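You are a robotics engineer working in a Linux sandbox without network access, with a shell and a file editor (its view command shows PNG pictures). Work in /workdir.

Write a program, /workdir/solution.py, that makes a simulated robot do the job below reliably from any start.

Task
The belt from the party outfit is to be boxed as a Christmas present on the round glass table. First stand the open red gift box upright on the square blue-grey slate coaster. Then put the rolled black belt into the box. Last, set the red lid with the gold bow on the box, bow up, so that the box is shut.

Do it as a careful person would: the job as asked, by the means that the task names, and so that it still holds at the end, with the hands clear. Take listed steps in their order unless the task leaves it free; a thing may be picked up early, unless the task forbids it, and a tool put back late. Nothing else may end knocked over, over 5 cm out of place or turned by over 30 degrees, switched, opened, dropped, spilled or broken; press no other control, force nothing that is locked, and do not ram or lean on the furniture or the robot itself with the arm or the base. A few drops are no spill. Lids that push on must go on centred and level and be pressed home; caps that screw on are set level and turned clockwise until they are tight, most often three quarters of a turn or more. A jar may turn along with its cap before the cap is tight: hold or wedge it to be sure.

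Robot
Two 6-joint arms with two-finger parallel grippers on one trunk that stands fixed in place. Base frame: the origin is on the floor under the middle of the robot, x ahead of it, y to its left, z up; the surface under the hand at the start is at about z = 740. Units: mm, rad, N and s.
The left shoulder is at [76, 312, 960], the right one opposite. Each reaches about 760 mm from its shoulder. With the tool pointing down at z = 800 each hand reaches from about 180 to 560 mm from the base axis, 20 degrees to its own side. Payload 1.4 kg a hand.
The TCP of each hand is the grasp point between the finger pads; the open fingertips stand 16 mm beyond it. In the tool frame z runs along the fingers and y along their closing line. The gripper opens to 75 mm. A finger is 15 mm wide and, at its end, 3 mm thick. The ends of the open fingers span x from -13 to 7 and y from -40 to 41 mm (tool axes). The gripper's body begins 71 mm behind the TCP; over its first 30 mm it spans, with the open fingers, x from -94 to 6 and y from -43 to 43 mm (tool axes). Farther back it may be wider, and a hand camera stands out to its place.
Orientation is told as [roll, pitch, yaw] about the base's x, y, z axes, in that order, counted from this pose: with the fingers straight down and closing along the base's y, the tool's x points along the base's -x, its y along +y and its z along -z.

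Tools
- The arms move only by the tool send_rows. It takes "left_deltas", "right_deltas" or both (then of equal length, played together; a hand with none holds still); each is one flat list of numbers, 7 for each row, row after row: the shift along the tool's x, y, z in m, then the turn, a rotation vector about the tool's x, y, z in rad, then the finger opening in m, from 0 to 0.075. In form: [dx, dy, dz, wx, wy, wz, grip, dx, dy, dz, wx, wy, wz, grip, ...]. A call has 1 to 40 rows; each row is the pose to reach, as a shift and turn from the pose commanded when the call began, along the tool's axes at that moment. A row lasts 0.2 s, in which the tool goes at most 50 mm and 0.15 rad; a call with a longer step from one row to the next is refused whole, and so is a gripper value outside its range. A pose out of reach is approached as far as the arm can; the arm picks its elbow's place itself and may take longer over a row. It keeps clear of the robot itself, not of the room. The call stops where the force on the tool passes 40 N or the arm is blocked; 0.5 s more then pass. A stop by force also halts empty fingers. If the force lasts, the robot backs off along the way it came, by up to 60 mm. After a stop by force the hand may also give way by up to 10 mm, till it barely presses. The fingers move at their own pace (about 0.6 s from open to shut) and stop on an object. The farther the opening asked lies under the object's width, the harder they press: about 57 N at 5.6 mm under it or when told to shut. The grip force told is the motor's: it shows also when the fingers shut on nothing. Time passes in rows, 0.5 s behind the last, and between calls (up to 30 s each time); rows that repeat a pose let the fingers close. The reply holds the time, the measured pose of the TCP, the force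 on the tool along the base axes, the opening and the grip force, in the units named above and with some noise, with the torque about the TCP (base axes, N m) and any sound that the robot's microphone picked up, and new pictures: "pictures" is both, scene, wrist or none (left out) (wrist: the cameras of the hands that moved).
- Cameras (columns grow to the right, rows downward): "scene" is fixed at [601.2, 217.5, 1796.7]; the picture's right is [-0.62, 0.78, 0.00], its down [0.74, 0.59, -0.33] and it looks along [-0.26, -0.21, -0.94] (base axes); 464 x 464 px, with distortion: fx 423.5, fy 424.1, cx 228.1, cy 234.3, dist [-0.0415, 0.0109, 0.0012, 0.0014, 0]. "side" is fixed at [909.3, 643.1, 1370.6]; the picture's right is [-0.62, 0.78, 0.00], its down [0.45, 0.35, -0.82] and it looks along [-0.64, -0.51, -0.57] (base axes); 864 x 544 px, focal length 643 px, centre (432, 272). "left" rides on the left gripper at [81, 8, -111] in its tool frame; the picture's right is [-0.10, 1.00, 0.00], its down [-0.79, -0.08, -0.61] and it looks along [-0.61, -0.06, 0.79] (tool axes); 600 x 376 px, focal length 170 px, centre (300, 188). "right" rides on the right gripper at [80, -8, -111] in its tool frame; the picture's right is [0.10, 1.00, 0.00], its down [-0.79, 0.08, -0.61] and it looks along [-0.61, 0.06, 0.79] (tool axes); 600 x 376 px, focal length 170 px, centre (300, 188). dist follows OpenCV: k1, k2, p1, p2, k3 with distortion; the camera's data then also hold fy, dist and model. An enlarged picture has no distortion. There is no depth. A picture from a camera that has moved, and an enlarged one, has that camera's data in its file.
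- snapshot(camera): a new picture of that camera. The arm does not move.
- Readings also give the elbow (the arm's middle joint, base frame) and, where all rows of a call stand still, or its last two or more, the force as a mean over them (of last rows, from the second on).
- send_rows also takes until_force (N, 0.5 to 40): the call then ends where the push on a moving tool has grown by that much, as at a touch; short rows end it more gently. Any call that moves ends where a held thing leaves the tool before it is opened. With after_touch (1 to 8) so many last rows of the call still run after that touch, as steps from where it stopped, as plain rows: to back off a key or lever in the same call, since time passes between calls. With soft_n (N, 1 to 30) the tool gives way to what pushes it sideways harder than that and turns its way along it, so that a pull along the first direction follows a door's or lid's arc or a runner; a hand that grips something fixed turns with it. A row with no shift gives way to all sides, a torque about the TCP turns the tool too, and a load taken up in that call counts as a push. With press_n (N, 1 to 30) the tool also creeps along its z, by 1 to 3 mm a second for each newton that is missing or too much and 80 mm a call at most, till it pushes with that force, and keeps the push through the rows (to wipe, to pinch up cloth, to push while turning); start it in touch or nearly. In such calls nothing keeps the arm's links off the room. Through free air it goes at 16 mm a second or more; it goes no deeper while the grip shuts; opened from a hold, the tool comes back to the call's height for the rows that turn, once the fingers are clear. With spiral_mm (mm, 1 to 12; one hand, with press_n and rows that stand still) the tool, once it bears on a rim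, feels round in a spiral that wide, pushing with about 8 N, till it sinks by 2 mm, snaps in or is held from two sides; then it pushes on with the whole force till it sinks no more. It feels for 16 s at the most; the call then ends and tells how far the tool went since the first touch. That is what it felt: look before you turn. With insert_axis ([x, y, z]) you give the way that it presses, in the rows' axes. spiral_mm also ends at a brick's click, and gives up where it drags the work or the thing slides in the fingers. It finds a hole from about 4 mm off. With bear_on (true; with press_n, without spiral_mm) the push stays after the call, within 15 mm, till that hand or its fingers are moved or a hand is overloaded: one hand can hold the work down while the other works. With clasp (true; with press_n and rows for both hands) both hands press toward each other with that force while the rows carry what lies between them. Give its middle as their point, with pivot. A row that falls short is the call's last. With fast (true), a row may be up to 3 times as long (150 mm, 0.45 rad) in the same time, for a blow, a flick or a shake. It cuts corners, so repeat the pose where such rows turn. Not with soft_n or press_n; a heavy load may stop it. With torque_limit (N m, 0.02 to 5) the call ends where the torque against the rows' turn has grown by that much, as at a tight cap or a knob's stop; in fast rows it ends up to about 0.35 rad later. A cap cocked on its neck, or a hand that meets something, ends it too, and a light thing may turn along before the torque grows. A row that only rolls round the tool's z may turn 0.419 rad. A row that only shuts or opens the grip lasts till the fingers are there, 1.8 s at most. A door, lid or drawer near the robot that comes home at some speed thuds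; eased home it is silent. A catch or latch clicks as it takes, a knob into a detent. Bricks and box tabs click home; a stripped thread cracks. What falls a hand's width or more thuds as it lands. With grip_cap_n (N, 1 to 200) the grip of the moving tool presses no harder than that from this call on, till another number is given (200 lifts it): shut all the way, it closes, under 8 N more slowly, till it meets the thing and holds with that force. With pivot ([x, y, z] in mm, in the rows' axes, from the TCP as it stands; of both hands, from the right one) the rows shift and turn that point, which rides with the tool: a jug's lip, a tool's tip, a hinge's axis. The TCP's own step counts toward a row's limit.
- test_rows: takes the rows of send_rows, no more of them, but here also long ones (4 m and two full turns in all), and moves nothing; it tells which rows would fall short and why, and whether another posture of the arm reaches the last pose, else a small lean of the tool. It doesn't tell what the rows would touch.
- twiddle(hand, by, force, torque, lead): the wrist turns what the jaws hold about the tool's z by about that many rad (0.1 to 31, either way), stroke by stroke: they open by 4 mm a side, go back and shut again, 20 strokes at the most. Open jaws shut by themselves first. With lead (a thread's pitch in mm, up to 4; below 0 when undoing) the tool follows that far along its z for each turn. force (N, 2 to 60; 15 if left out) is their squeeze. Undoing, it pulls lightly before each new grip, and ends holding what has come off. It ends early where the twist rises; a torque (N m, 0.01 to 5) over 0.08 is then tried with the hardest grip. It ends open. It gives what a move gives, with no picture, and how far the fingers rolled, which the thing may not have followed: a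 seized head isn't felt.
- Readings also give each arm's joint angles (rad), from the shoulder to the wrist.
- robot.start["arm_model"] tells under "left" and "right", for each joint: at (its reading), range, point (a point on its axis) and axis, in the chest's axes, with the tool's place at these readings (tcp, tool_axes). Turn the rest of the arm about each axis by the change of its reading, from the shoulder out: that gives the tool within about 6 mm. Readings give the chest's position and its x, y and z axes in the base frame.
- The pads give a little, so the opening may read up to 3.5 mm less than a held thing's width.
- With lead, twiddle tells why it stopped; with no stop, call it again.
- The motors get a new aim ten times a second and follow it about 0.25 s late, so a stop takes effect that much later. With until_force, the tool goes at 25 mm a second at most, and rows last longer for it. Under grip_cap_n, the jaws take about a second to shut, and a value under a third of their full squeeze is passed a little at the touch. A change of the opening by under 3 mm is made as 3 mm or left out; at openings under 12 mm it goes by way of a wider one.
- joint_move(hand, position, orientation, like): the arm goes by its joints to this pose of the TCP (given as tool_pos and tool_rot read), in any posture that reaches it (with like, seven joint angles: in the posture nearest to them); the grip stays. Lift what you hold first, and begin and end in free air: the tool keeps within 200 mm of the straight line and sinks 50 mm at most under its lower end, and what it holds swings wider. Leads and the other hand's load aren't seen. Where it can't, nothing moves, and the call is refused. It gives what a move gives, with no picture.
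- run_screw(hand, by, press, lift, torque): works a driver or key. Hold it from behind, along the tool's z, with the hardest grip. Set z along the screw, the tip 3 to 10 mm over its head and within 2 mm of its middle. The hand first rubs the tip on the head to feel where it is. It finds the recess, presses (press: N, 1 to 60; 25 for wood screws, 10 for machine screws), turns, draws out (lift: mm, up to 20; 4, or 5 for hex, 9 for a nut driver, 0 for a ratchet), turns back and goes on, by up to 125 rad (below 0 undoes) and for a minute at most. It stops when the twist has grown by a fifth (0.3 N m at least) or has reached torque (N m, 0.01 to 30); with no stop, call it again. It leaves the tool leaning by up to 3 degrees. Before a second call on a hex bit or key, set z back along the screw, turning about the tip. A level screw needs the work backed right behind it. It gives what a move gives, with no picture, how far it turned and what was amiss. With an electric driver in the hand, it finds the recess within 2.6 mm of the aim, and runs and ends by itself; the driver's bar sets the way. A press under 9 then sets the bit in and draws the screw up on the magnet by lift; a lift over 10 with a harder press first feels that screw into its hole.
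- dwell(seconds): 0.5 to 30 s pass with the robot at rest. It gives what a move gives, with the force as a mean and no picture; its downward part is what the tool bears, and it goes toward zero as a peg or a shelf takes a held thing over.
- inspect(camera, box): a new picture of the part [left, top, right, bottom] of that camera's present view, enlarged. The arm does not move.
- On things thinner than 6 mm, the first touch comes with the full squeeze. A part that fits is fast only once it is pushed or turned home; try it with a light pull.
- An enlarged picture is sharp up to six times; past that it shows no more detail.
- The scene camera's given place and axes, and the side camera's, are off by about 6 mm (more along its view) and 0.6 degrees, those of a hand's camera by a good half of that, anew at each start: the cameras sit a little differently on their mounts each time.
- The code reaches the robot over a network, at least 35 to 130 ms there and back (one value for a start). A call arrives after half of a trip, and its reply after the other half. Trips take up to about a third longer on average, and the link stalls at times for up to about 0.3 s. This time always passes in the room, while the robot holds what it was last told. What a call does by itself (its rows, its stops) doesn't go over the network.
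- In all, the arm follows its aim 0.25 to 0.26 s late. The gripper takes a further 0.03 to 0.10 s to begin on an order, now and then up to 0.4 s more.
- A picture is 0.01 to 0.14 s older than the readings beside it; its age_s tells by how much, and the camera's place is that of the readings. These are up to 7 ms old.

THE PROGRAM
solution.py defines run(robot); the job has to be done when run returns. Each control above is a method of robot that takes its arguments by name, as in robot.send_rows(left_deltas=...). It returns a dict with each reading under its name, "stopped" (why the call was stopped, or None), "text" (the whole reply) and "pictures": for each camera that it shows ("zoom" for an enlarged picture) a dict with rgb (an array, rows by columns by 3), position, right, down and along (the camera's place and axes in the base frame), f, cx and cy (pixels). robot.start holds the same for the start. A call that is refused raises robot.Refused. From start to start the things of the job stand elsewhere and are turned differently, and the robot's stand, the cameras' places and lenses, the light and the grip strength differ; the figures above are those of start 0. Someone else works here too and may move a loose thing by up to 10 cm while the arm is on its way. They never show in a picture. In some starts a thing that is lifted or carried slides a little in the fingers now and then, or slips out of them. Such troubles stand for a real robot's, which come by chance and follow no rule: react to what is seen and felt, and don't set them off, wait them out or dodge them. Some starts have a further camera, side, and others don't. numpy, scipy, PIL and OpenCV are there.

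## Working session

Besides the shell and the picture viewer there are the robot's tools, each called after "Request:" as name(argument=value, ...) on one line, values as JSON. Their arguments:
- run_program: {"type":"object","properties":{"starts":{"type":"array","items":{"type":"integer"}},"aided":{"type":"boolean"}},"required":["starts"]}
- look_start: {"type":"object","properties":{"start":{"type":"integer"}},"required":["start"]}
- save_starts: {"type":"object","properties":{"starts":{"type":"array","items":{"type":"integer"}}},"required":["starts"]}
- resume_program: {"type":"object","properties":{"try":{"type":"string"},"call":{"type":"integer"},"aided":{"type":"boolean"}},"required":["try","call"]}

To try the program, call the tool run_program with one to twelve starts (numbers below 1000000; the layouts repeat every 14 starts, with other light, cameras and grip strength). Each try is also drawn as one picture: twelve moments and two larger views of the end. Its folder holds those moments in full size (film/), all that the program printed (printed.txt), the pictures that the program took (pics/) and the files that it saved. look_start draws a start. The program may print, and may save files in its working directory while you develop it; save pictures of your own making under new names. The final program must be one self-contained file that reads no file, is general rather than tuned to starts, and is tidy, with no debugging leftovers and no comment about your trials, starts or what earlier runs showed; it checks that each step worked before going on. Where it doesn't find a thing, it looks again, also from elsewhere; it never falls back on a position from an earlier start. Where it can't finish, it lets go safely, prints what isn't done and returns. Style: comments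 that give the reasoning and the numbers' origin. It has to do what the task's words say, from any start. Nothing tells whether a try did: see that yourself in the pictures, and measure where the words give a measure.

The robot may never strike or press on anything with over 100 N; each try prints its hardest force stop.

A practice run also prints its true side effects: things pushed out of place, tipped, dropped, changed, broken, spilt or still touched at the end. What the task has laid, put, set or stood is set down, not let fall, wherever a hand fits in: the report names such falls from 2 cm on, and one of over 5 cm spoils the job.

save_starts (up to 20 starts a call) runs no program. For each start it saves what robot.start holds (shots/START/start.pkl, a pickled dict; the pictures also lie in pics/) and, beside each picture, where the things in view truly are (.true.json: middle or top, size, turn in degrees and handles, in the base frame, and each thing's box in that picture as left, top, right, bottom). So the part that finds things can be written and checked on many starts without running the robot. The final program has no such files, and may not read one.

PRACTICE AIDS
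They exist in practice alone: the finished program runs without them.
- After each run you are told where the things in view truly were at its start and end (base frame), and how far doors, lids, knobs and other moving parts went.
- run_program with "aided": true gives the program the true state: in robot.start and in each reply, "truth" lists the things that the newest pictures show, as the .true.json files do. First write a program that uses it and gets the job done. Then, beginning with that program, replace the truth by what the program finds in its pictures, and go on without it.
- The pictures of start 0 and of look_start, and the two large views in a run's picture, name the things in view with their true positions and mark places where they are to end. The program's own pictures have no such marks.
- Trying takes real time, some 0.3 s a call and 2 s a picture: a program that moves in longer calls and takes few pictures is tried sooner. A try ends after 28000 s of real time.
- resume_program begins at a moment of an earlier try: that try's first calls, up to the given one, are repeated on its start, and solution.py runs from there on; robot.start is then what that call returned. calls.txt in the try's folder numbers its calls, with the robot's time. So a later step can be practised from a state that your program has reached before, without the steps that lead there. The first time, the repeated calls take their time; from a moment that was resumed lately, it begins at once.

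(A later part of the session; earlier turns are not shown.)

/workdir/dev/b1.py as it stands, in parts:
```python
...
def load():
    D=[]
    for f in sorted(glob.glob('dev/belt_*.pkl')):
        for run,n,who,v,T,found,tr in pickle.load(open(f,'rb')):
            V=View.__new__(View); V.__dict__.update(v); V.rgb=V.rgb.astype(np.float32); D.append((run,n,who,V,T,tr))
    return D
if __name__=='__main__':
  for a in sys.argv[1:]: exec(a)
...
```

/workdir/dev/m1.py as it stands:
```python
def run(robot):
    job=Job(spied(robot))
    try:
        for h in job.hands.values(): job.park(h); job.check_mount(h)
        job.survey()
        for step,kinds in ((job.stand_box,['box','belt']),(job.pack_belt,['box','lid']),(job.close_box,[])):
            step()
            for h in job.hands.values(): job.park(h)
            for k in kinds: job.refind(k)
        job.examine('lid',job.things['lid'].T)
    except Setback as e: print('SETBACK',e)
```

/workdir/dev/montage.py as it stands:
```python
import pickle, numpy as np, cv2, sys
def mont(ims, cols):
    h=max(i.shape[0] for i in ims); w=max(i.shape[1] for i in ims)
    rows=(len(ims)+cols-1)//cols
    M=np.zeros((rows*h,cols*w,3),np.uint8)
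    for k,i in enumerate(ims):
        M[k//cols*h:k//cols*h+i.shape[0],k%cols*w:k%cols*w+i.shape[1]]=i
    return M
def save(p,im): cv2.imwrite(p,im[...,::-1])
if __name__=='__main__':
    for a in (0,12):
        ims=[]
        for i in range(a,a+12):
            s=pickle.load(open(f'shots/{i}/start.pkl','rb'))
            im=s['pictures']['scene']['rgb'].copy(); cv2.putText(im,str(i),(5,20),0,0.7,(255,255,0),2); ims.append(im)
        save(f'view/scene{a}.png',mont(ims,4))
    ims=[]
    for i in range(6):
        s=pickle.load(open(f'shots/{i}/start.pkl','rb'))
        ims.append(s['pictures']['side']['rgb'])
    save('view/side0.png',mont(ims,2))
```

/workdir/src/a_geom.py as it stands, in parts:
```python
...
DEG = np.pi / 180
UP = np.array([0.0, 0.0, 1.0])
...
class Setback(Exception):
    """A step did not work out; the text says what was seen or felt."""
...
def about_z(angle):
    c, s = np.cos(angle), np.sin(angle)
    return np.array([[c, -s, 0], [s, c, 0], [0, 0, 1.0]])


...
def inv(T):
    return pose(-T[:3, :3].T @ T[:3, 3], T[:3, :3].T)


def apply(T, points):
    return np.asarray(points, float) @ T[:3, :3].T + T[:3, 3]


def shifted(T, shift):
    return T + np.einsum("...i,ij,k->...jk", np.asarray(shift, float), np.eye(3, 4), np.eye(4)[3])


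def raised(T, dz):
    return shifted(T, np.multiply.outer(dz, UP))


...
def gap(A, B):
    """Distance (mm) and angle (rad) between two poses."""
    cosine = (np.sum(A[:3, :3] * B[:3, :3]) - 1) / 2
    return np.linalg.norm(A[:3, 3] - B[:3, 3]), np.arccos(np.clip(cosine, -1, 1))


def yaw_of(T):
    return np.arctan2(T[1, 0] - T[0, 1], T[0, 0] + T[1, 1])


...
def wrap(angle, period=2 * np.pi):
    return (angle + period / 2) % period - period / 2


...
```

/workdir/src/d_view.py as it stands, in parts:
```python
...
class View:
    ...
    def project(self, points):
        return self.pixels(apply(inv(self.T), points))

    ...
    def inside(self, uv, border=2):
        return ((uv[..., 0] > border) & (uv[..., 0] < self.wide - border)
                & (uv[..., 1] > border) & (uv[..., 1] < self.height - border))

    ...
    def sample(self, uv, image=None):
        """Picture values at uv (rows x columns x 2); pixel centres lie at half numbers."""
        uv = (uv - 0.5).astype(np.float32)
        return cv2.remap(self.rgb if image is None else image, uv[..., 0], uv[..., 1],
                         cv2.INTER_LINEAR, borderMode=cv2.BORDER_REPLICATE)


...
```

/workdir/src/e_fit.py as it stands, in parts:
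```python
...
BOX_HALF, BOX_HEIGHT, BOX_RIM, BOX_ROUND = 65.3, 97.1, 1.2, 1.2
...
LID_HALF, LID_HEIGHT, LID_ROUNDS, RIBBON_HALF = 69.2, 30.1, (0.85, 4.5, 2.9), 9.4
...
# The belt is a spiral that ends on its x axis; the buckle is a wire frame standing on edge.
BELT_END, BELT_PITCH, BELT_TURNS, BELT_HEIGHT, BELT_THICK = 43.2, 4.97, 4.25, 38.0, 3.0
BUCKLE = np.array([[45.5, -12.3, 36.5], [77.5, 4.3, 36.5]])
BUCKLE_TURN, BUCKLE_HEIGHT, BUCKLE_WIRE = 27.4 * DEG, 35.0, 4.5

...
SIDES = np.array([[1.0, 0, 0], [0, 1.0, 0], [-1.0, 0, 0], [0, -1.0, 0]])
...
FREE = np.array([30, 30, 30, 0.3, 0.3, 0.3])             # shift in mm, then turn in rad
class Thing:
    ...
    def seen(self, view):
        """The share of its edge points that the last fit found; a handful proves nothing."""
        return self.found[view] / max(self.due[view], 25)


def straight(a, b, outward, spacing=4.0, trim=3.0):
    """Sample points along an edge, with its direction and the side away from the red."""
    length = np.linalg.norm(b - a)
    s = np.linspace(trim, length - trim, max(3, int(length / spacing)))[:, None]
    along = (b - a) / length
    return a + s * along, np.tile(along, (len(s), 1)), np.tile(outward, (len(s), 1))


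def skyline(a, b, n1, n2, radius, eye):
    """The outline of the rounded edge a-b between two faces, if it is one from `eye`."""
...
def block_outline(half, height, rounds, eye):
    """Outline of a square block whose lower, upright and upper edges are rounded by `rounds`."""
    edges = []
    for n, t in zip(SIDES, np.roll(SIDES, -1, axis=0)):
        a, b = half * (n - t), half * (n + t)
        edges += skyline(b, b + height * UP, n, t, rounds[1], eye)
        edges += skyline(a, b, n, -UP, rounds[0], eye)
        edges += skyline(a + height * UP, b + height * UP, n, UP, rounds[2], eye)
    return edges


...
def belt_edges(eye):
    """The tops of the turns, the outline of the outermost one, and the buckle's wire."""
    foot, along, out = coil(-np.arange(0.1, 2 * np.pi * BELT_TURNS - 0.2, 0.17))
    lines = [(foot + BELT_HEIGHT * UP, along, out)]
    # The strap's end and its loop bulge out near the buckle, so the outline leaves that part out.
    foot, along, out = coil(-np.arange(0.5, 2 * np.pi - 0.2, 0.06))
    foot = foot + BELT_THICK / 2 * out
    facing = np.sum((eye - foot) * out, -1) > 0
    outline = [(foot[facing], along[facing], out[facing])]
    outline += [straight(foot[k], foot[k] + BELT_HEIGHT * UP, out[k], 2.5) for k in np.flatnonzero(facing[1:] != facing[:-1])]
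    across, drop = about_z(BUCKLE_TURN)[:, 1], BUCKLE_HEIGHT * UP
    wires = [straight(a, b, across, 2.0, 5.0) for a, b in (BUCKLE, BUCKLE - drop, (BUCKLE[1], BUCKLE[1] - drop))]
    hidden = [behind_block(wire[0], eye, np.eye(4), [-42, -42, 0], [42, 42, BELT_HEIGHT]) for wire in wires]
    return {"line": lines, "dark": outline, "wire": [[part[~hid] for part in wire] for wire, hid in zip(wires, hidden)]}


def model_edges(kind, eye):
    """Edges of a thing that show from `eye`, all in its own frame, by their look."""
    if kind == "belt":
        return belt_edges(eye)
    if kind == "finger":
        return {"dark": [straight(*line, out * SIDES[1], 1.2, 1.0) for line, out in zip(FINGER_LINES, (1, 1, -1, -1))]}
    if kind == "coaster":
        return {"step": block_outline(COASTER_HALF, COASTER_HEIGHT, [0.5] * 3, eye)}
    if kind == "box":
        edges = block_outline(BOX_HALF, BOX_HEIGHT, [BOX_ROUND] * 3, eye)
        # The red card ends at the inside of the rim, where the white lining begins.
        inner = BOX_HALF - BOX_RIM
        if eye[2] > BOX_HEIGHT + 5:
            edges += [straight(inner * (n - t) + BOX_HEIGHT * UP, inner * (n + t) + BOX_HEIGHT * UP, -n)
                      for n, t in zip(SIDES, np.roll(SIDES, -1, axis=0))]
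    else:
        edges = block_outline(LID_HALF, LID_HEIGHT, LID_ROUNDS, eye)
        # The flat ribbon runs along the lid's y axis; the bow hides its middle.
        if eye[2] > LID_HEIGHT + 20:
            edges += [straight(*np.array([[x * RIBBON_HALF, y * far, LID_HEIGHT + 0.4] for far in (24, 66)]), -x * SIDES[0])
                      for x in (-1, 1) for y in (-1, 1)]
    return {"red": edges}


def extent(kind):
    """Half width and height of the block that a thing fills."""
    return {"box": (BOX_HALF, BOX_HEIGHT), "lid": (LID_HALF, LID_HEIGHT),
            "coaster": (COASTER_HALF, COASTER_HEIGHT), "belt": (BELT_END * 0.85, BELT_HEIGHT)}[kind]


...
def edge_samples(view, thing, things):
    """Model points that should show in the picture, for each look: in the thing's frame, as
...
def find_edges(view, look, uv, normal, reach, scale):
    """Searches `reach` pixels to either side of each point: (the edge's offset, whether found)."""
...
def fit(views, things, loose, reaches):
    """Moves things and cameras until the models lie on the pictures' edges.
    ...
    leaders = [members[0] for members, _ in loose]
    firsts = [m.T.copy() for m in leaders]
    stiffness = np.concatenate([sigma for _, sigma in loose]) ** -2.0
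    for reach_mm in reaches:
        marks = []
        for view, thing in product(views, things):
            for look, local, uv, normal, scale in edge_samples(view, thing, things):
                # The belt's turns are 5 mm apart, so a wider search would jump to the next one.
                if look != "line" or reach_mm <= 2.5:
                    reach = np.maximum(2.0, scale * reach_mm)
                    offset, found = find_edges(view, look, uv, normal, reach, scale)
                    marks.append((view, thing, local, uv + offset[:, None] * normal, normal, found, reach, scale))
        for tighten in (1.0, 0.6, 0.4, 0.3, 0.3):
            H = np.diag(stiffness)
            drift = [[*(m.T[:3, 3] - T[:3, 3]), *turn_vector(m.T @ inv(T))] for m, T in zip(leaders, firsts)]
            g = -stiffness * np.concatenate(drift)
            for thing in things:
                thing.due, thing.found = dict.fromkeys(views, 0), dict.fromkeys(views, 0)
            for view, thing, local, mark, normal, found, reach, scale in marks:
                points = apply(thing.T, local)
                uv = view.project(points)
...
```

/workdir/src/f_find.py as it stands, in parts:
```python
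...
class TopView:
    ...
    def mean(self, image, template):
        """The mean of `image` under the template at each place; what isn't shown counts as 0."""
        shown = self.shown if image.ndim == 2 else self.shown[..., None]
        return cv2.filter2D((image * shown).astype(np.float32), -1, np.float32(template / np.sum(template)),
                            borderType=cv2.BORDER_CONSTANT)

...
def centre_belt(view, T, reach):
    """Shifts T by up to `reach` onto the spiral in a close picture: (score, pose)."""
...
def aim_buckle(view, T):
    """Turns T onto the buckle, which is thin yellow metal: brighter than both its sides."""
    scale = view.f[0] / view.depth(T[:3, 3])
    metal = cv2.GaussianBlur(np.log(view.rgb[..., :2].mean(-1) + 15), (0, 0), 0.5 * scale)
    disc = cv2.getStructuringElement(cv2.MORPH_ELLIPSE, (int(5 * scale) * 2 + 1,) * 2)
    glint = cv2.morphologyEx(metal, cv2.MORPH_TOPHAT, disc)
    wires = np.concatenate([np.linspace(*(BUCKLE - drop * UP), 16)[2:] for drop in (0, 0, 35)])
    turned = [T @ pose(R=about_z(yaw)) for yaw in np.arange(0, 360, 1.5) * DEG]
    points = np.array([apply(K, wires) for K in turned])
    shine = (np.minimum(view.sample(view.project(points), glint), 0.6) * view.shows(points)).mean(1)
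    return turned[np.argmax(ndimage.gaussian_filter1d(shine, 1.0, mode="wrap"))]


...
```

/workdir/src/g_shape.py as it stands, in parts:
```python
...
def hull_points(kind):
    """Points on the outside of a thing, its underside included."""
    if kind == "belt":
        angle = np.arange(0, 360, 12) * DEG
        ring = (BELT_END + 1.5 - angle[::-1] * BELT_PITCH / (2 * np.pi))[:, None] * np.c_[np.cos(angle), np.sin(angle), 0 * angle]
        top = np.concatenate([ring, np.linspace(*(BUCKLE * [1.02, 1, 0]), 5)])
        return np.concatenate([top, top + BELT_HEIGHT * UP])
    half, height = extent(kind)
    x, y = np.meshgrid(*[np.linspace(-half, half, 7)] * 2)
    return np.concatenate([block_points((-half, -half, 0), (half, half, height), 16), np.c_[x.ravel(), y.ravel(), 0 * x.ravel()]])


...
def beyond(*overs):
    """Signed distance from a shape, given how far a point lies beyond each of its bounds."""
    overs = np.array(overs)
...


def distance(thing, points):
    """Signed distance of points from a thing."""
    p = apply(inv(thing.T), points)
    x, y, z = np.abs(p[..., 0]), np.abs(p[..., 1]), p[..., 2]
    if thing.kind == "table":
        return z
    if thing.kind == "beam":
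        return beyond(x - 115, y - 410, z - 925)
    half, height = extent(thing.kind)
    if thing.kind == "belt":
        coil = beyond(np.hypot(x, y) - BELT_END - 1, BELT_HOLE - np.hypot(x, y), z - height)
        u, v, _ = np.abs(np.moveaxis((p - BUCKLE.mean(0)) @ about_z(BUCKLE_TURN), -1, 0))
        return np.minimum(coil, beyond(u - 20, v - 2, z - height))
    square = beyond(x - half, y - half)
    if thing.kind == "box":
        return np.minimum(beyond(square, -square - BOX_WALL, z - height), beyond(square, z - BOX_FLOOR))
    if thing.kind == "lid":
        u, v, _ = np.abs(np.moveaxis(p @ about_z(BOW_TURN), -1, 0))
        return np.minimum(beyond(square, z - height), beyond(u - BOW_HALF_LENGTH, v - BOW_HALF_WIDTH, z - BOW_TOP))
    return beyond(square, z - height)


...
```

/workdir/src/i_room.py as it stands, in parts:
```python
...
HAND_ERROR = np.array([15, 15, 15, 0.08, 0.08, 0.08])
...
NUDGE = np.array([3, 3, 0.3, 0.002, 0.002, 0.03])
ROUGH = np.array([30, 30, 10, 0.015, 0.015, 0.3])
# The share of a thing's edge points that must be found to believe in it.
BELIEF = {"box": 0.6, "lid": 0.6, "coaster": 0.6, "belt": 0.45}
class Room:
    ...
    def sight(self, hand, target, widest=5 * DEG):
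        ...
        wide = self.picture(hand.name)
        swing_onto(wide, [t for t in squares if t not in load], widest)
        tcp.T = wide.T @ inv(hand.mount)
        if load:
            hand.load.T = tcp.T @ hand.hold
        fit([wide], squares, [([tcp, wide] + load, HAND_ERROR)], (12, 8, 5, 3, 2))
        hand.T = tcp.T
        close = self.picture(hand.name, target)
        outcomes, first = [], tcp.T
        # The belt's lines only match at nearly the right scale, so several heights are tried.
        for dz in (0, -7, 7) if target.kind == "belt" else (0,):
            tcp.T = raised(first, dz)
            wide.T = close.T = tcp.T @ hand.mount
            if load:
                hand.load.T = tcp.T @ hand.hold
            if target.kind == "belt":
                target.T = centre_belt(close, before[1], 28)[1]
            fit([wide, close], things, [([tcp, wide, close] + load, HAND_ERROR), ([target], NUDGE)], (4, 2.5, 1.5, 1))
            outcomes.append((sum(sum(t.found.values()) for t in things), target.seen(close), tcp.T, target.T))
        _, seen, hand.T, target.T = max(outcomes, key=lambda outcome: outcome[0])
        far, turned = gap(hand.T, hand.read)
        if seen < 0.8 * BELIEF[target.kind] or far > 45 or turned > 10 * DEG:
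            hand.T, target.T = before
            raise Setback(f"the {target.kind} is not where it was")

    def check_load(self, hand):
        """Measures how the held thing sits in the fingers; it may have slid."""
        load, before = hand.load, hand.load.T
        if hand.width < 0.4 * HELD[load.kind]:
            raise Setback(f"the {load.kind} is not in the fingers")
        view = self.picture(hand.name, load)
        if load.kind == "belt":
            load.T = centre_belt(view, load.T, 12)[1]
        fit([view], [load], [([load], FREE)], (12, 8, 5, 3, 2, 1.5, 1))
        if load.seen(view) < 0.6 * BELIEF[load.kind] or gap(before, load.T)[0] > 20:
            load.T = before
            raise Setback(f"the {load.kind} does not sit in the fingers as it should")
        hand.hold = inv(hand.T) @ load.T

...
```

View /workdir/view/z.png

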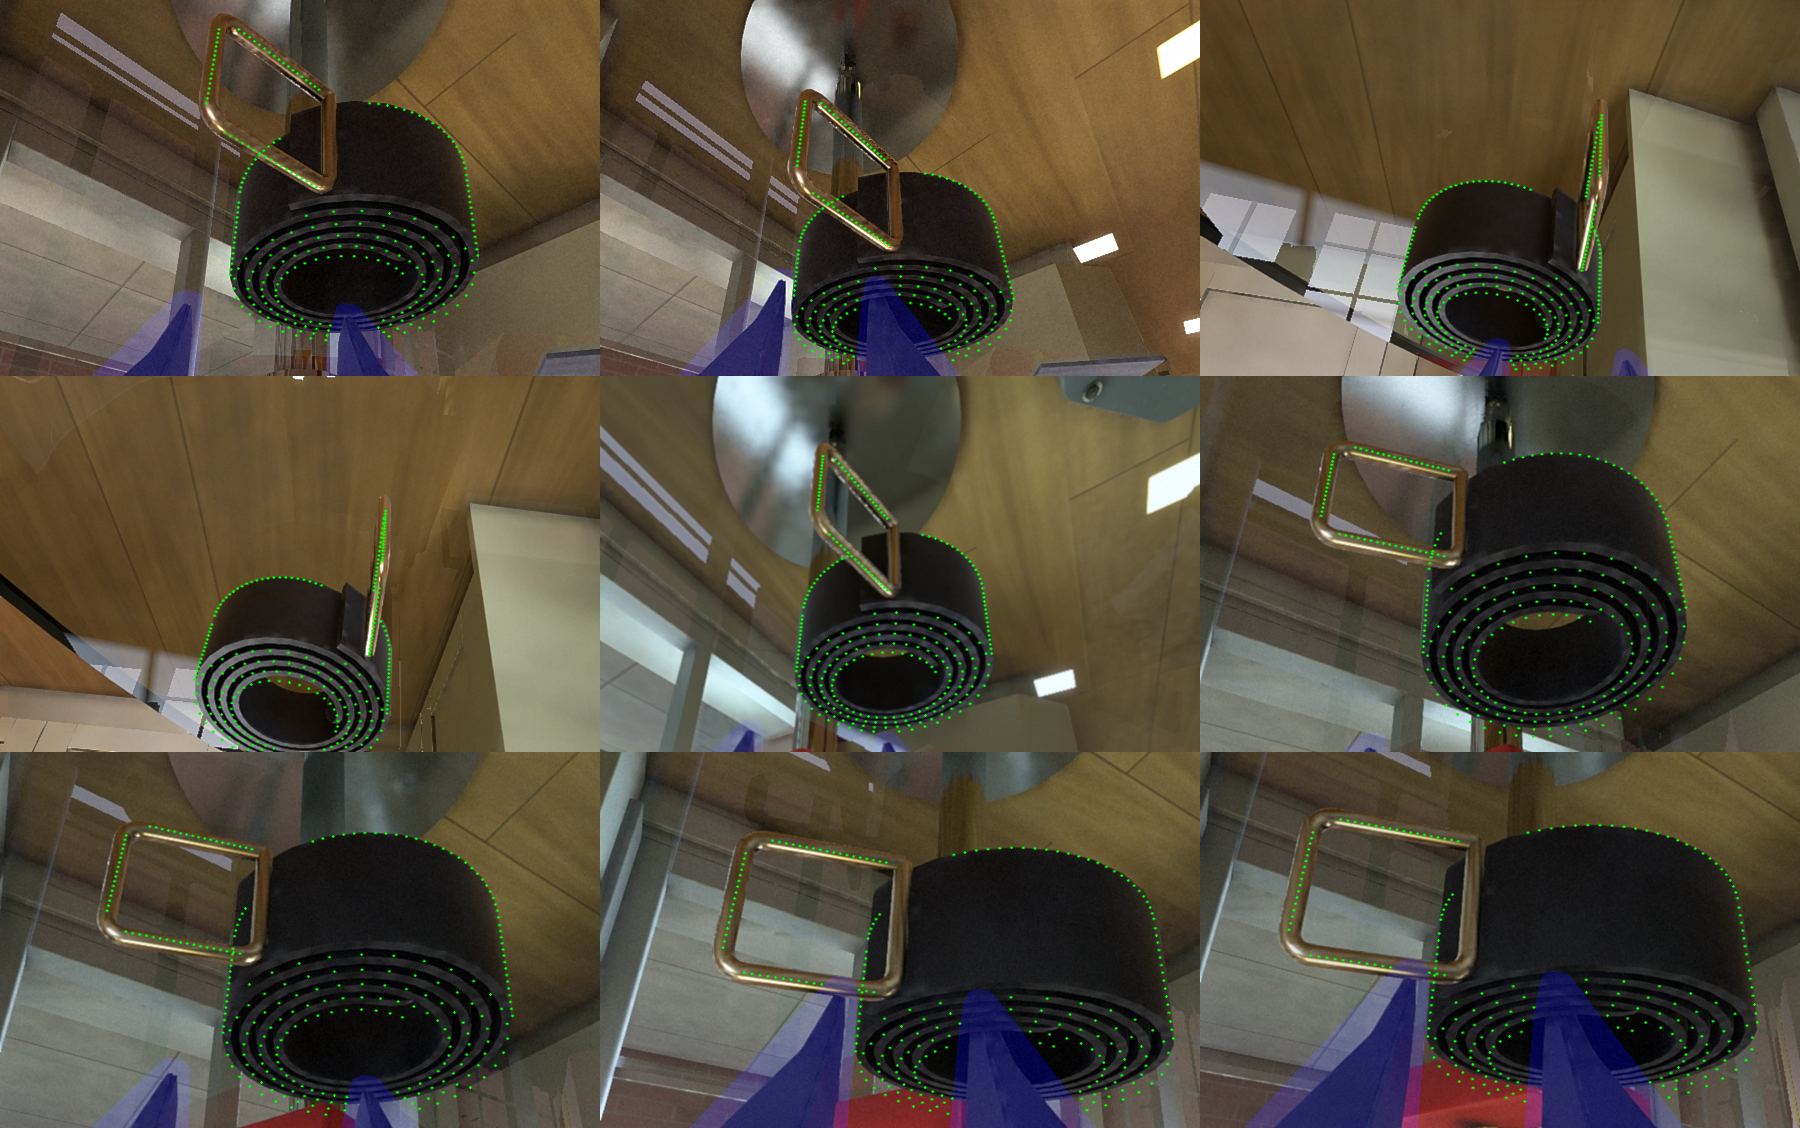

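```bash
cd /workdir; python3 - <<'E'
s=open('src/e_fit.py').read()
s=s.replace("BELT_END, BELT_PITCH, BELT_TURNS, BELT_HEIGHT, BELT_THICK = 43.2, 4.97, 4.25, 38.0, 3.0","BELT_END, BELT_PITCH, BELT_TURNS, BELT_THICK = 43.2, 4.97, 4.25, 3.0\nBELT_FOOT, BELT_HEIGHT = 1.0, 35.0")
s=s.replace("[[45.5, -12.3, 36.5], [77.5, 4.3, 36.5]]","[[45.5, -12.3, 35.0], [77.5, 4.3, 35.0]]").replace("27.4 * DEG, 35.0, 4.5","27.4 * DEG, 34.0, 4.5")
s=s.replace("    foot = foot + BELT_THICK / 2 * out\n","    foot = foot + BELT_THICK / 2 * out + BELT_FOOT * UP\n").replace("straight(foot[k], foot[k] + BELT_HEIGHT * UP, out[k], 2.5)","straight(foot[k], foot[k] + (BELT_HEIGHT - BELT_FOOT) * UP, out[k], 2.5)")
open('src/e_fit.py','w').write(s)
E
cat > dev/b2.py <<'E'
exec(open('/workdir/dev/b1.py').read().split("if __name__")[0])
from scipy.optimize import least_squares
from scipy.sparse import lil_matrix
D=[d for k,d in enumerate(load()) if d[2]!='examine' and (k%3==0 or '018' in d[0])]
TH=[]
for run,n,who,V,T,tr in D:
    TH.append(Thing('belt',raised(T,3)))
# params: foot, thick, end, pitch, buckle top, buckle bottom, far u, root v, 
def basis(look,l):
    B=np.zeros((len(l),3,8)); r=np.hypot(l[:,0],l[:,1]); out=np.c_[l[:,:2]/r[:,None],0*r]
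    if look=='dark': B[:,2,0]=l[:,2]<BELT_FOOT+.01; B[:,:,1]=out/2
    if look=='line': B[:,:,2]=out*((BELT_END-r)/BELT_PITCH)[:,None]*-1
    if look=='wire':
        end=np.hypot(*(l[:,:2]-BUCKLE[1,:2]).T)<.1; s=np.hypot(*(l[:,:2]-BUCKLE[0,:2]).T)/np.linalg.norm(BUCKLE[1]-BUCKLE[0])
        B[:,2,3]=~end&(l[:,2]>18); B[:,2,4]=~end&(l[:,2]<18); B[:,0,5]=s; B[:,:,6]=(1-s)[:,None]*about_z(BUCKLE_TURN)[:,1]
    return B
for it in range(4):
    H=np.eye(8)/9; g=np.zeros(8); ok={}
    for d,t in zip(D,TH):
        V=d[3]; fit([V],[t],[([t],FREE)],(2.5,2,1.5,1) if it else (2.5,2.5,2,1.5))
        Js=[];ms=[];ws=[]
        for look,l,uv,nm,sc in edge_samples(V,t,[t]):
            off,fo=find_edges(V,look,uv,nm,np.maximum(2,2.0*sc),sc); P=apply(t.T,l)
            pull=np.stack([np.sum((V.project(P+.1*e)-uv)*nm,-1) for e in np.eye(3)],-1)*10
            noise=np.hypot(.4,.25*sc); ws.append(fo/(1+(off/noise/(3 if it<2 else 1.5))**2)**2/noise**2); ms.append(off)
            Js.append(np.c_[pull,np.cross(P-t.place,pull),np.einsum('ni,nik->nk',pull@t.T[:3,:3],basis(look,l))])
            ok.setdefault(look,[]).append(np.mean(fo&(np.abs(off)<2*noise)))
        J,m,w=map(np.concatenate,(Js,ms,ws)); A=J.T@(w[:,None]*J); b=J.T@(w*m); K=A[6:,:6]@np.linalg.inv(A[:6,:6]+1e-3*np.eye(6))
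        H+=A[6:,6:]-K@A[:6,6:]; g+=b[6:]-K@b[:6]
    x=np.linalg.solve(H,g); BELT_FOOT+=x[0]; BELT_THICK+=x[1]; BELT_PITCH+=x[2]; BUCKLE[:,2]+=x[3]; BUCKLE_HEIGHT+=x[3]-x[4]; BUCKLE[1,0]+=x[5]; BUCKLE[0]+=x[6]*about_z(BUCKLE_TURN)[:,1]
    BUCKLE_TURN=np.arctan2(*(BUCKLE[1]-BUCKLE[0])[1::-1])
    print({k:np.percentile(v,[0,10,50]) for k,v in ok.items()}); print(f'foot {BELT_FOOT:.2f} thick {BELT_THICK:.2f} pitch {BELT_PITCH:.3f} bh {BUCKLE_HEIGHT:.2f} turn {BUCKLE_TURN/DEG:.1f}',BUCKLE.ravel())
print('dyaw',np.percentile([wrap(yaw_of(t.T)-d[5]['yaw']*DEG)/DEG for d,t in zip(D,TH)],[0,10,50,90,100]))
E
python3 dev/b2.py
```

```text
{'line': array([0.1 , 0.42, 0.91]), 'dark': array([0.07, 0.26, 0.78]), 'wire': array([0.24, 0.43, 0.72])}
foot 1.18 thick 3.05 pitch 5.016 bh 33.95 turn 27.2 [ 45.41 -12.13  35.29  77.31   4.3   35.29]
{'line': array([0.1 , 0.43, 0.94]), 'dark': array([0.08, 0.31, 0.78]), 'wire': array([0.25, 0.42, 0.75])}
foot 1.29 thick 3.15 pitch 5.033 bh 33.93 turn 27.1 [ 45.36 -12.03  35.53  77.26   4.3   35.53]
{'line': array([0.12, 0.46, 0.94]), 'dark': array([0.08, 0.34, 0.8 ]), 'wire': array([0.28, 0.36, 0.71])}
foot 1.34 thick 3.22 pitch 5.032 bh 33.99 turn 27.0 [ 45.34 -11.99  35.57  77.25   4.3   35.57]
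{'line': array([0.12, 0.47, 0.94]), 'dark': array([0.09, 0.36, 0.82]), 'wire': array([0.25, 0.41, 0.73])}
foot 1.38 thick 3.28 pitch 5.030 bh 34.04 turn 27.0 [ 45.32 -11.95  35.61  77.25   4.3   35.61]
dyaw [-11.66  -3.17   0.18   4.12   6.29]
```

```bash
cd /workdir; python3 - <<'E'
s=open('src/e_fit.py').read()
s=s.replace("43.2, 4.97, 4.25, 3.0\nBELT_FOOT, BELT_HEIGHT = 1.0, 35.0","43.2, 5.03, 4.25, 3.3\nBELT_FOOT, BELT_HEIGHT = 1.4, 35.0")
s=s.replace("[[45.5, -12.3, 35.0], [77.5, 4.3, 35.0]]","[[45.3, -12.0, 35.6], [77.3, 4.3, 35.6]]").replace("27.4 * DEG, 34.0, 4.5","27.0 * DEG, 34.0, 4.5")
open('src/e_fit.py','w').write(s)
s=open('src/g_shape.py').read()
s=s.replace("return np.minimum(coil, beyond(u - 20, v - 2, z - height))","return np.minimum(turns, beyond(u - 20.5, v - 2.5, z - height - 3))").replace("        coil = beyond(","        turns = beyond(")
s=s.replace("np.linspace(*(BUCKLE * [1.02, 1, 0]), 5)","np.linspace(*(BUCKLE * [1.03, 1, 0]), 5)")
open('src/g_shape.py','w').write(s)
s=open('src/f_find.py').read()
s=s.replace("for drop in (0, 0, 35)])","for drop in (0, 0, BUCKLE_HEIGHT)])")
open('src/f_find.py','w').write(s)
s=open('src/i_room.py').read()
a=s.index('        outcomes, first = [], tcp.T')
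b=s.index('    def check_load')
s=s[:a]+'''        if target.kind == "belt":
            target.T = centre_belt(close, target.T, 28)[1]
        fit([wide, close], things, [([tcp, wide, close] + load, HAND_ERROR), ([target], NUDGE)], (7, 4, 2.5, 1.5, 1))
        far, turned = gap(tcp.T, hand.read)
        if target.seen(close) < 0.8 * BELIEF[target.kind] or far > 45 or turned > 10 * DEG:
            hand.T, target.T = before
            raise Setback(f"the {target.kind} is not where it was")
        hand.T = tcp.T

'''+s[b:]
s=s.replace('''        if load.kind == "belt":
            load.T = centre_belt(view, load.T, 12)[1]
        fit([view], [load], [([load], FREE)], (12, 8, 5, 3, 2, 1.5, 1))''','''        fit([view], [load], [([load], SLIDE)], (12, 8, 5, 3, 2, 1.5, 1))''')
s=s.replace("ROUGH = np","SLIDE = np.array([4, 4, 4, 0.06, 0.06, 0.08])\nROUGH = np")
open('src/i_room.py','w').write(s)
E
cat > dev/sum.py <<'E'
# summary of a spy log on stdin: seen shares per step kind
import sys,re,numpy as np
np.set_printoptions(precision=2,suppress=True,linewidth=170)
R={}
for l in sys.stdin:
    m=re.match(r'\s*(\d+) (\w+) ',l)
    if 'SETBACK' in l or 'Error' in l or 'DIVERGED' in l: print(l.rstrip()[:200]); continue
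    if not m: continue
    for k,v in re.findall(r'(box|lid|bel|coa):([\dof/]+)',l):
        f,d=map(int,v.split('/')[-1].split('of'))
        if d<25 and '/' in v: f,d=map(int,v.split('/')[0].split('of'))
        if d>=25: R.setdefault((m[2],k),[]).append((f/d,int(m[1])))
for k in sorted(R):
    v=sorted(R[k]); print(k,len(v),np.percentile([x[0] for x in v],[0,10,50,100]),'worst at',[x[1] for x in v[:3]])
E
for r in 017_start2 017_start3 017_start4; do python3 dev/replay.py $r dev/m5.py >/dev/null 2>/tmp/err; cat /tmp/err /tmp/replay/log.txt | python3 dev/sum.py | grep -v "survey\|mount"; done; python3 dev/replay.py 018_start0 dev/m1.py | grep -v " go " | tail -7 | cut -c1-200
```

```text
DIVERGED at 11 inspect recorded snapshot
('examine', 'bel') 2 [0.42 0.42 0.42 0.42] worst at [8, 9]
('examine', 'box') 1 [0.88 0.88 0.88 0.88] worst at [7]
('examine', 'lid') 1 [0.75 0.75 0.75 0.75] worst at [6]
150 go SETBACK the right arm does not reach that far | lid:125of163/0of0 box:39of56/0of0 coa:56of66/0of0 bel:173of201/230of259
DIVERGED at 136 inspect recorded snapshot
('check_load', 'bel') 12 [0.48 0.54 0.64 0.93] worst at [71, 140, 25]
('examine', 'bel') 7 [0.56 0.72 0.91 0.94] worst at [78, 147, 32]
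('examine', 'box') 1 [1. 1. 1. 1.] worst at [7]
('examine', 'coa') 1 [1. 1. 1. 1.] worst at [9]
('examine', 'lid') 1 [0.65 0.65 0.65 0.65] worst at [6]
('sight', 'bel') 13 [0.75 0.82 0.9  0.94] worst at [61, 58, 107]
('sight', 'box') 5 [0.52 0.53 0.57 0.7 ] worst at [58, 104, 61]
('sight', 'coa') 5 [0.79 0.8  0.85 1.  ] worst at [107, 58, 150]
('sight', 'lid') 9 [0.32 0.36 0.79 1.  ] worst at [104, 107, 61]
DIVERGED at 11 inspect recorded snapshot
('examine', 'bel') 2 [0.43 0.43 0.43 0.43] worst at [8, 9]
('examine', 'box') 1 [0.84 0.84 0.84 0.84] worst at [7]
('examine', 'lid') 1 [0.76 0.76 0.76 0.76] worst at [6]
 40 examine belt [ 328.1 -220.3  737.5] y-99.1 t0.5 | bel:253of276
 40 refind belt [ 329. -219.  740.] y-99.2 t0.0 true [326.0, -240.0, 759.0] y-99.0 t1 foot 739.0
 40 choose belt right c3.0 pitch 30 m0.43/0.55 skew 0 seat [412.8 154.  747.9] y-85.6 t0.1
 43 sight r dE [ 3.9  2.8 -4.3] 2.7 E [ 3.9  2.8 -4.3] [-2.3  1.4 -0.3] | lid:63of97/3of5 box:141of304/0of0 bel:179of207/233of265 sp [1.5 1.2 0.4 0.1 0.2 0.2]
 43 choose belt right c3.0 pitch 30 m0.39/0.62 skew 0 seat [412.8 154.  747.9] y-85.6 t0.1
 46 sight SETBACK the belt is not where it was | lid:51of87/13of13 box:95of304/0of0 bel:73of205/88of258
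SETBACK the belt is not where it was
```

```bash
cd /workdir; mkdir -p /tmp/o; rm -f /tmp/o/*; cp /tmp/replay/o046.jpg /tmp/o/a.jpg; python3 dev/replay.py 017_start2 dev/m5.py 9 >/dev/null; cp /tmp/replay/o008.jpg /tmp/o/b.jpg;  python3 dev/replay.py 017_start4 dev/m5.py 9 >/dev/null; cp /tmp/replay/o008.jpg /tmp/o/c.jpg; python3 dev/replay.py 017_start3 dev/m5.py 80 >/dev/null; cp /tmp/replay/o071.jpg /tmp/o/d.jpg; cp /tmp/replay/o078.jpg /tmp/o/e.jpg; cp /tmp/replay/o025.jpg /tmp/o/f.jpg
cat > dev/sh.py <<'E'
import sys,os; sys.path.insert(0,'/workdir/dev')
from montage import *
ims=[]
for f in sys.argv[2:]:
    i=cv2.imread(f)[...,::-1].copy(); cv2.putText(i,os.path.basename(f)[:-4],(4,14),0,0.5,(0,255,0),1); ims.append(i)
save('/workdir/view/z.png',mont(ims,int(sys.argv[1])))
E
python3 dev/sh.py 3 /tmp/o/*.jpg
```

```text
(no output)
```

View /workdir/view/z.png

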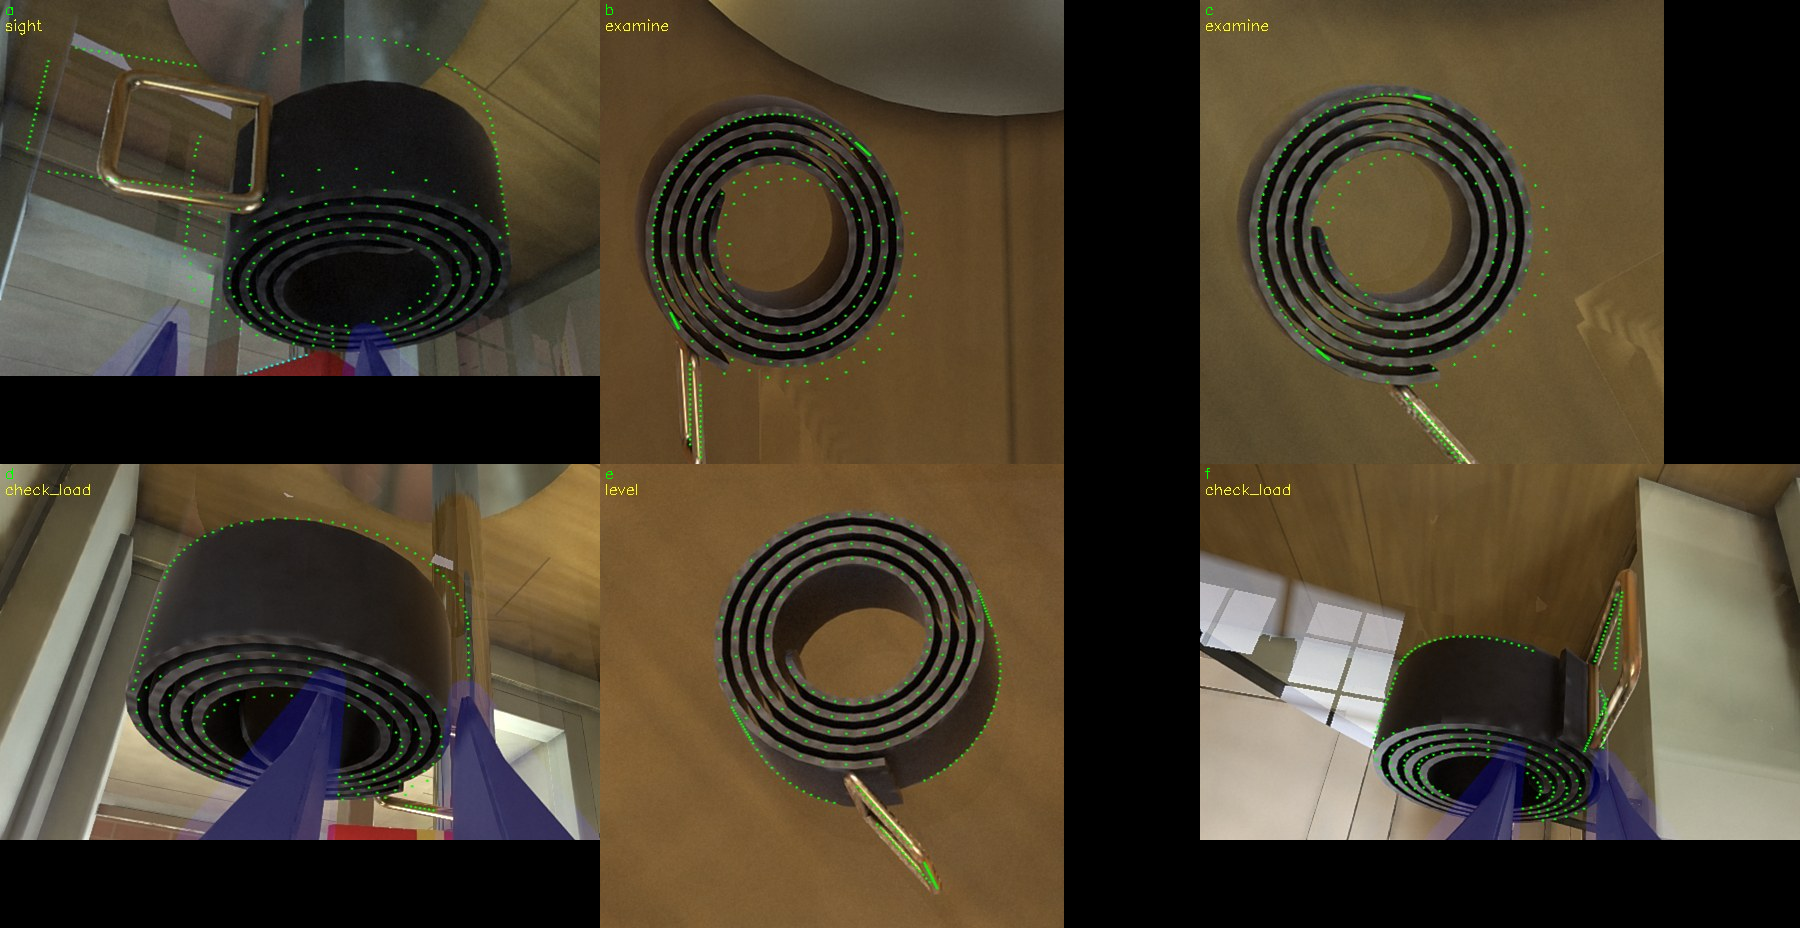

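```bash
cd /workdir; python3 - <<'E'
s=open('src/e_fit.py').read()
s=s.replace('''                if look != "line" or reach_mm <= 2.5:
                    reach = np.maximum(2.0, scale * reach_mm)
                    offset, found = find_edges(view, look, uv, normal, reach, scale)
                    marks.append((view, thing, local, uv + offset[:, None] * normal, normal, found, reach, scale))
''','''                reach = np.maximum(2.0, scale * (min(reach_mm, 2.0) if thing.kind == "belt" and look != "wire" else reach_mm))
                offset, found = find_edges(view, look, uv, normal, reach, scale)
                marks.append((view, thing, local, uv + offset[:, None] * normal, normal, found, reach, scale))
''')
s=s.rstrip('\n')+'''


def belt_shift(view, belt, reach, rise):
    """Coarse step before a fit: the shift, up to `reach` sideways and `rise` up or down, that
    lays the belt's lines and outline best on the picture's."""
    light = cv2.GaussianBlur(np.log(view.rgb.mean(-1) + 15), (0, 0), 1.2)
    ticks = [np.arange(-int(far / 1.5), int(far / 1.5) + 1) * 1.5 for far in (reach, reach, rise)]
    shifts, score = np.stack(np.meshgrid(*ticks), -1).reshape(-1, 3), 0
    for look, local, _, normal, scale in edge_samples(view, belt, []):
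        if look != "wire":
            uv = view.project(apply(belt.T, local[::2]) + shifts[:, None])
            step = (normal * scale[:, None])[::2] * (BELT_PITCH / 2 if look == "line" else 1.2)
            inner, middle, outer = (view.sample(uv + k * step, light) for k in (-1, 0, 1))
            contrast = middle - (inner + outer) / 2 if look == "line" else outer - inner
            score = score + (np.clip(contrast, -0.15, 0.15) * view.inside(uv)).sum(1)
    return shifts[np.argmax(score - 0.02 * np.linalg.norm(shifts, axis=1))]
'''
open('src/e_fit.py','w').write(s)
s=open('src/i_room.py').read()
s=s.replace('''            target.T = centre_belt(close, target.T, 28)[1]
''','''            # The belt may stand beside its known place, but a wrong height is the hand's.
            x, y, z = belt_shift(close, target, 24, 12)
            target.T = shifted(target.T, [x, y, 0])
            for member in (tcp, wide, close):
                member.T = raised(member.T, -z)
''').replace("(7, 4, 2.5, 1.5, 1))","(5, 4, 2.5, 1.5, 1))")
s=s.replace('''        fit([view], [load], [([load], SLIDE)], (12''','''        if load.kind == "belt":
            load.T = shifted(load.T, belt_shift(view, load, 9, 9))
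        fit([view], [load], [([load], SLIDE)], (12''')
open('src/i_room.py','w').write(s)
E
for r in 017_start2 017_start3 017_start4; do python3 dev/replay.py $r dev/m5.py >/dev/null 2>/tmp/err; cat /tmp/err /tmp/replay/log.txt | python3 dev/sum.py | grep -v "survey\|mount"; done; python3 dev/replay.py 018_start0 dev/m1.py | grep -v " go " | tail -6 | cut -c1-200
```

```text
KeyError: 'scene'
('check_load', 'bel') 2 [0.28 0.29 0.31 0.33] worst at [41, 39]
('examine', 'bel') 2 [0.28 0.34 0.55 0.82] worst at [48, 8]
('examine', 'box') 1 [0.88 0.88 0.88 0.88] worst at [7]
('examine', 'coa') 1 [0.96 0.96 0.96 0.96] worst at [9]
('examine', 'lid') 1 [0.75 0.75 0.75 0.75] worst at [6]
('sight', 'bel') 2 [0.89 0.9  0.92 0.95] worst at [17, 12]
('sight', 'box') 2 [0.46 0.46 0.47 0.49] worst at [17, 12]
('sight', 'coa') 2 [0.91 0.91 0.92 0.94] worst at [12, 17]
('sight', 'lid') 2 [0.9  0.91 0.92 0.94] worst at [17, 12]
('check_load', 'bel') 20 [0.55 0.67 0.91 0.94] worst at [117, 25, 23]
('examine', 'bel') 11 [0.88 0.9  0.92 0.94] worst at [32, 170, 190]
('examine', 'box') 1 [1. 1. 1. 1.] worst at [7]
('examine', 'coa') 1 [1. 1. 1. 1.] worst at [9]
('examine', 'lid') 1 [0.65 0.65 0.65 0.65] worst at [6]
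('sight', 'bel') 20 [0.73 0.83 0.9  0.95] worst at [219, 107, 153]
('sight', 'box') 10 [0.45 0.45 0.56 0.7 ] worst at [219, 216, 196]
('sight', 'coa') 10 [0.72 0.72 0.84 0.96] worst at [61, 219, 153]
('sight', 'lid') 14 [0.28 0.32 0.85 1.  ] worst at [58, 61, 104]
KeyError: 'scene'
 47 check_load SETBACK the belt does not sit in the fingers as it should | bel:36of213
('examine', 'bel') 2 [0.17 0.23 0.49 0.81] worst at [51, 8]
('examine', 'box') 1 [0.84 0.84 0.84 0.84] worst at [7]
('examine', 'coa') 1 [1. 1. 1. 1.] worst at [9]
('examine', 'lid') 1 [0.76 0.76 0.76 0.76] worst at [6]
('sight', 'bel') 2 [0.84 0.85 0.89 0.94] worst at [19, 13]
('sight', 'box') 2 [0.74 0.74 0.76 0.78] worst at [19, 13]
('sight', 'coa') 2 [0.67 0.69 0.75 0.83] worst at [13, 19]
('sight', 'lid') 2 [0.71 0.72 0.74 0.77] worst at [19, 13]
 40 choose belt right c3.0 pitch 30 m0.43/0.55 skew 0 seat [412.8 154.  747.9] y-85.6 t0.1
 43 sight r dE [ 2.8  2.8 -4.2] 2.6 E [ 2.8  2.8 -4.2] [-2.2  1.3 -0.2] | lid:62of98/3of5 box:144of304/0of0 bel:179of206/237of264 sp [1.3 1.  0.4 0.1 0.2 0.2]
 43 choose belt right c3.0 pitch 30 m0.39/0.61 skew 0 seat [412.8 154.  747.9] y-85.6 t0.1
 46 sight r dE [ 8.8  6.5 -1.3] 1.3 E [11.6  9.2 -5.5] [-2.2  0.9  1. ] | lid:17of85/0of15 box:67of304/0of0 bel:172of194/231of257 sp [2.7 2.6 0.4 0.1 0.2 0.4]
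 53 check_load d [-2.1 -3.1  1.5] [-0.6 -0.9  1. ] w37.3 | bel:204of223 [ 339.2 -213.6  739.6] y-101.2 t0.3 true [326.0, -241.0, 759.0] y-99.0 t1 foot 739.0
 55 check_load d [ 0.1 -0.1  0. ] [ 0.  -0.   0.2] w37.3 | bel:201of222 [ 332.  -214.5  760.4] y-100.9 t1.5 true [319.0, -241.0, 779.0] y-99.0 t2 foot 757.0
```

```bash
cd /workdir; python3 - <<'E'
s=open('src/e_fit.py').read()
s=s.replace('''    """Outline of a square block whose lower, upright and upper edges are rounded by `rounds`."""''','''    """Outline of a square block whose lower, upright and, if given, upper edges are rounded by `rounds`."""''')
s=s.replace('''        edges += skyline(a + height * UP, b + height * UP, n, UP, rounds[2], eye)
''','''        for radius in rounds[2:]:
            edges += skyline(a + height * UP, b + height * UP, n, UP, radius, eye)
''')
a=s.index('    if kind == "box":\n        edges = block_outline')
b=s.index('def extent(')
s=s[:a]+'''    if kind == "box":
        return box_edges(eye)
    edges = block_outline(LID_HALF, LID_HEIGHT, LID_ROUNDS, eye)
    # The flat ribbon runs along the lid's y axis; the bow hides its middle.
    if eye[2] > LID_HEIGHT + 20:
        edges += [straight(*np.array([[x * RIBBON_HALF, y * far, LID_HEIGHT + 0.4] for far in (24, 66)]), -x * SIDES[0])
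                  for x in (-1, 1) for y in (-1, 1)]
    return {"red": edges}


'''+s[b:]
s=s.replace('def model_edges(','''def box_edges(eye):
    """The red card ends at the inside of the rim, where the white lining begins. From a low
    camera the far rim is too thin to show, and the lining meets the background."""
    edges = {"red": block_outline(BOX_HALF, BOX_HEIGHT, [BOX_ROUND] * 2, eye), "step": []}
    for n, t in zip(SIDES, np.roll(SIDES, -1, axis=0)):
        outer, inner = (half * np.array([n - t, n + t]) + BOX_HEIGHT * UP for half in (BOX_HALF, BOX_HALF - BOX_RIM))
        across, above = BOX_HALF - eye @ n, eye[2] - BOX_HEIGHT
        if across < 0:
            edges["red"].append(straight(*inner, -n if above > 0 else UP))
        elif above > across:
            edges["red"] += [straight(*inner, -n), straight(*outer, n)]
        elif above > 8:
            edges["step"].append(straight(*inner, n))
    return edges


def model_edges(''')
open('src/e_fit.py','w').write(s)
s=open('src/i_room.py').read()
s=s.replace('''            # The belt may stand beside its known place, but a wrong height is the hand's.
            x, y, z = belt_shift(close, target, 24, 12)
            target.T = shifted(target.T, [x, y, 0])
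            for member in (tcp, wide, close):
                member.T = raised(member.T, -z)
''','''            shift = belt_shift(close, target, 24, 12)
            for member in (tcp, wide, close):
                member.T = shifted(member.T, -shift)
''')
open('src/i_room.py','w').write(s)
E
for r in 017_start3; do python3 dev/replay.py $r dev/m5.py >/dev/null 2>/tmp/err; cat /tmp/err /tmp/replay/log.txt | python3 dev/sum.py | grep -v "survey\|mount\|exam"; done; python3 dev/replay.py 018_start0 dev/m1.py | grep  "sight\|load" | cut -c1-170; dev/build.sh dev/spy.py dev/m1.py
```

```text
('check_load', 'bel') 20 [0.55 0.69 0.91 0.94] worst at [115, 25, 23]
('sight', 'bel') 20 [0.84 0.85 0.9  0.96] worst at [151, 217, 214]
('sight', 'box') 10 [0.63 0.69 0.8  0.9 ] worst at [151, 217, 214]
('sight', 'coa') 10 [0.74 0.77 0.87 0.99] worst at [151, 191, 214]
('sight', 'lid') 14 [0.57 0.77 0.88 1.  ] worst at [61, 148, 151]
 14 sight l dE [-0.5  5.6 -3.3] 2.1 E [-0.5  5.6 -3.3] [-1.   0.9  1.7] | lid:54of59/55of60 box:205of210/207of211 sp [2.5 1.3 0.4 0.1 0.1 0.4]
 17 sight l dE [ 0.3 -1.6  0.4] 0.2 E [-0.2  4.  -2.9] [-1.   0.9  1.8] | lid:49of51/47of51 box:190of199/191of200 sp [2.7 1.4 0.4 0.1 0.1 0.4]
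 22 check_load d [-0.3  1.3 -0.2] [0.  0.1 0.2] w2.3 | box:171of179 [576.8 172.3 739.8] y84.8 t0.2 true [577.0, 166.0, 789.0] y-95.0 t0 foot 740.0
 24 check_load d [ 0.3 -0.1 -0.2] [-0.  -0.2  0.1] w2.3 | box:169of179 [572.1 173.7 756.5] y84.9 t1.4 true [573.0, 168.0, 803.0] y-95.0 t1 foot 753.0
 26 check_load d [ 0.3  0.  -0. ] [-0.  -0.1  0.2] w2.3 | box:170of179 [419.2 146.7 770.6] y51.5 t0.3 true [420.0, 143.0, 819.0] y-128.0 t1 foot 769.0
 28 watch_load l dE [-0.2 -0.3 -3.7] 0.6 E [-0.4  3.6 -6.6] [-1.1  1.4  1.8] | box:172of181/170of179 coa:9of44/0of0 sp [0.5 0.4 1.9 0.4 0.4 0.2]
      load [418.5 147.  766.8] y51.7 t0.9 true [420.0, 143.0, 819.0] y-128.0 t1 foot 769.0
 34 watch_load l dE [-0.  -1.2 -0.2] 0.3 E [-0.5  2.5 -6.8] [-1.1  1.3  2. ] | box:174of182/171of179 coa:5of43/0of0 sp [0.5 0.4 1.9 0.4 0.4 0.2]
      load [419.  143.5 755.7] y51.1 t0.7 true [420.0, 141.0, 808.0] y-129.0 t0 foot 759.0
 43 sight r dE [ 2.4  3.8 -4.3] 2.5 E [ 2.4  3.8 -4.3] [-2.2  1.2 -0.1] | lid:64of98/3of5 box:206of240/0of0 bel:181of206/243of264 sp [1.3 0.9 0.4 0.1 0.2 0.2]
 46 sight r dE [ 0.6 -0.4 -0.5] 0.3 E [ 3.1  3.5 -4.8] [-2.2  1.1 -0.4] | lid:51of89/11of13 box:200of240/0of0 bel:176of195/229of257 sp [1.9 1.3 0.4 0.1 0.2 0.3]
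 53 check_load d [-2.1 -3.1  1.5] [-0.6 -0.9  1. ] w37.3 | bel:204of223 [ 330.2 -220.   740. ] y-100.0 t0.7 true [326.0, -241.0, 759.0] y-99.0 t1 foot 739.0
 55 check_load d [ 0.1 -0.   0. ] [ 0.  -0.   0.2] w37.3 | bel:202of222 [ 323.  -220.9  760.8] y-99.6 t1.7 true [319.0, -241.0, 779.0] y-99.0 t2 foot 757.0
```

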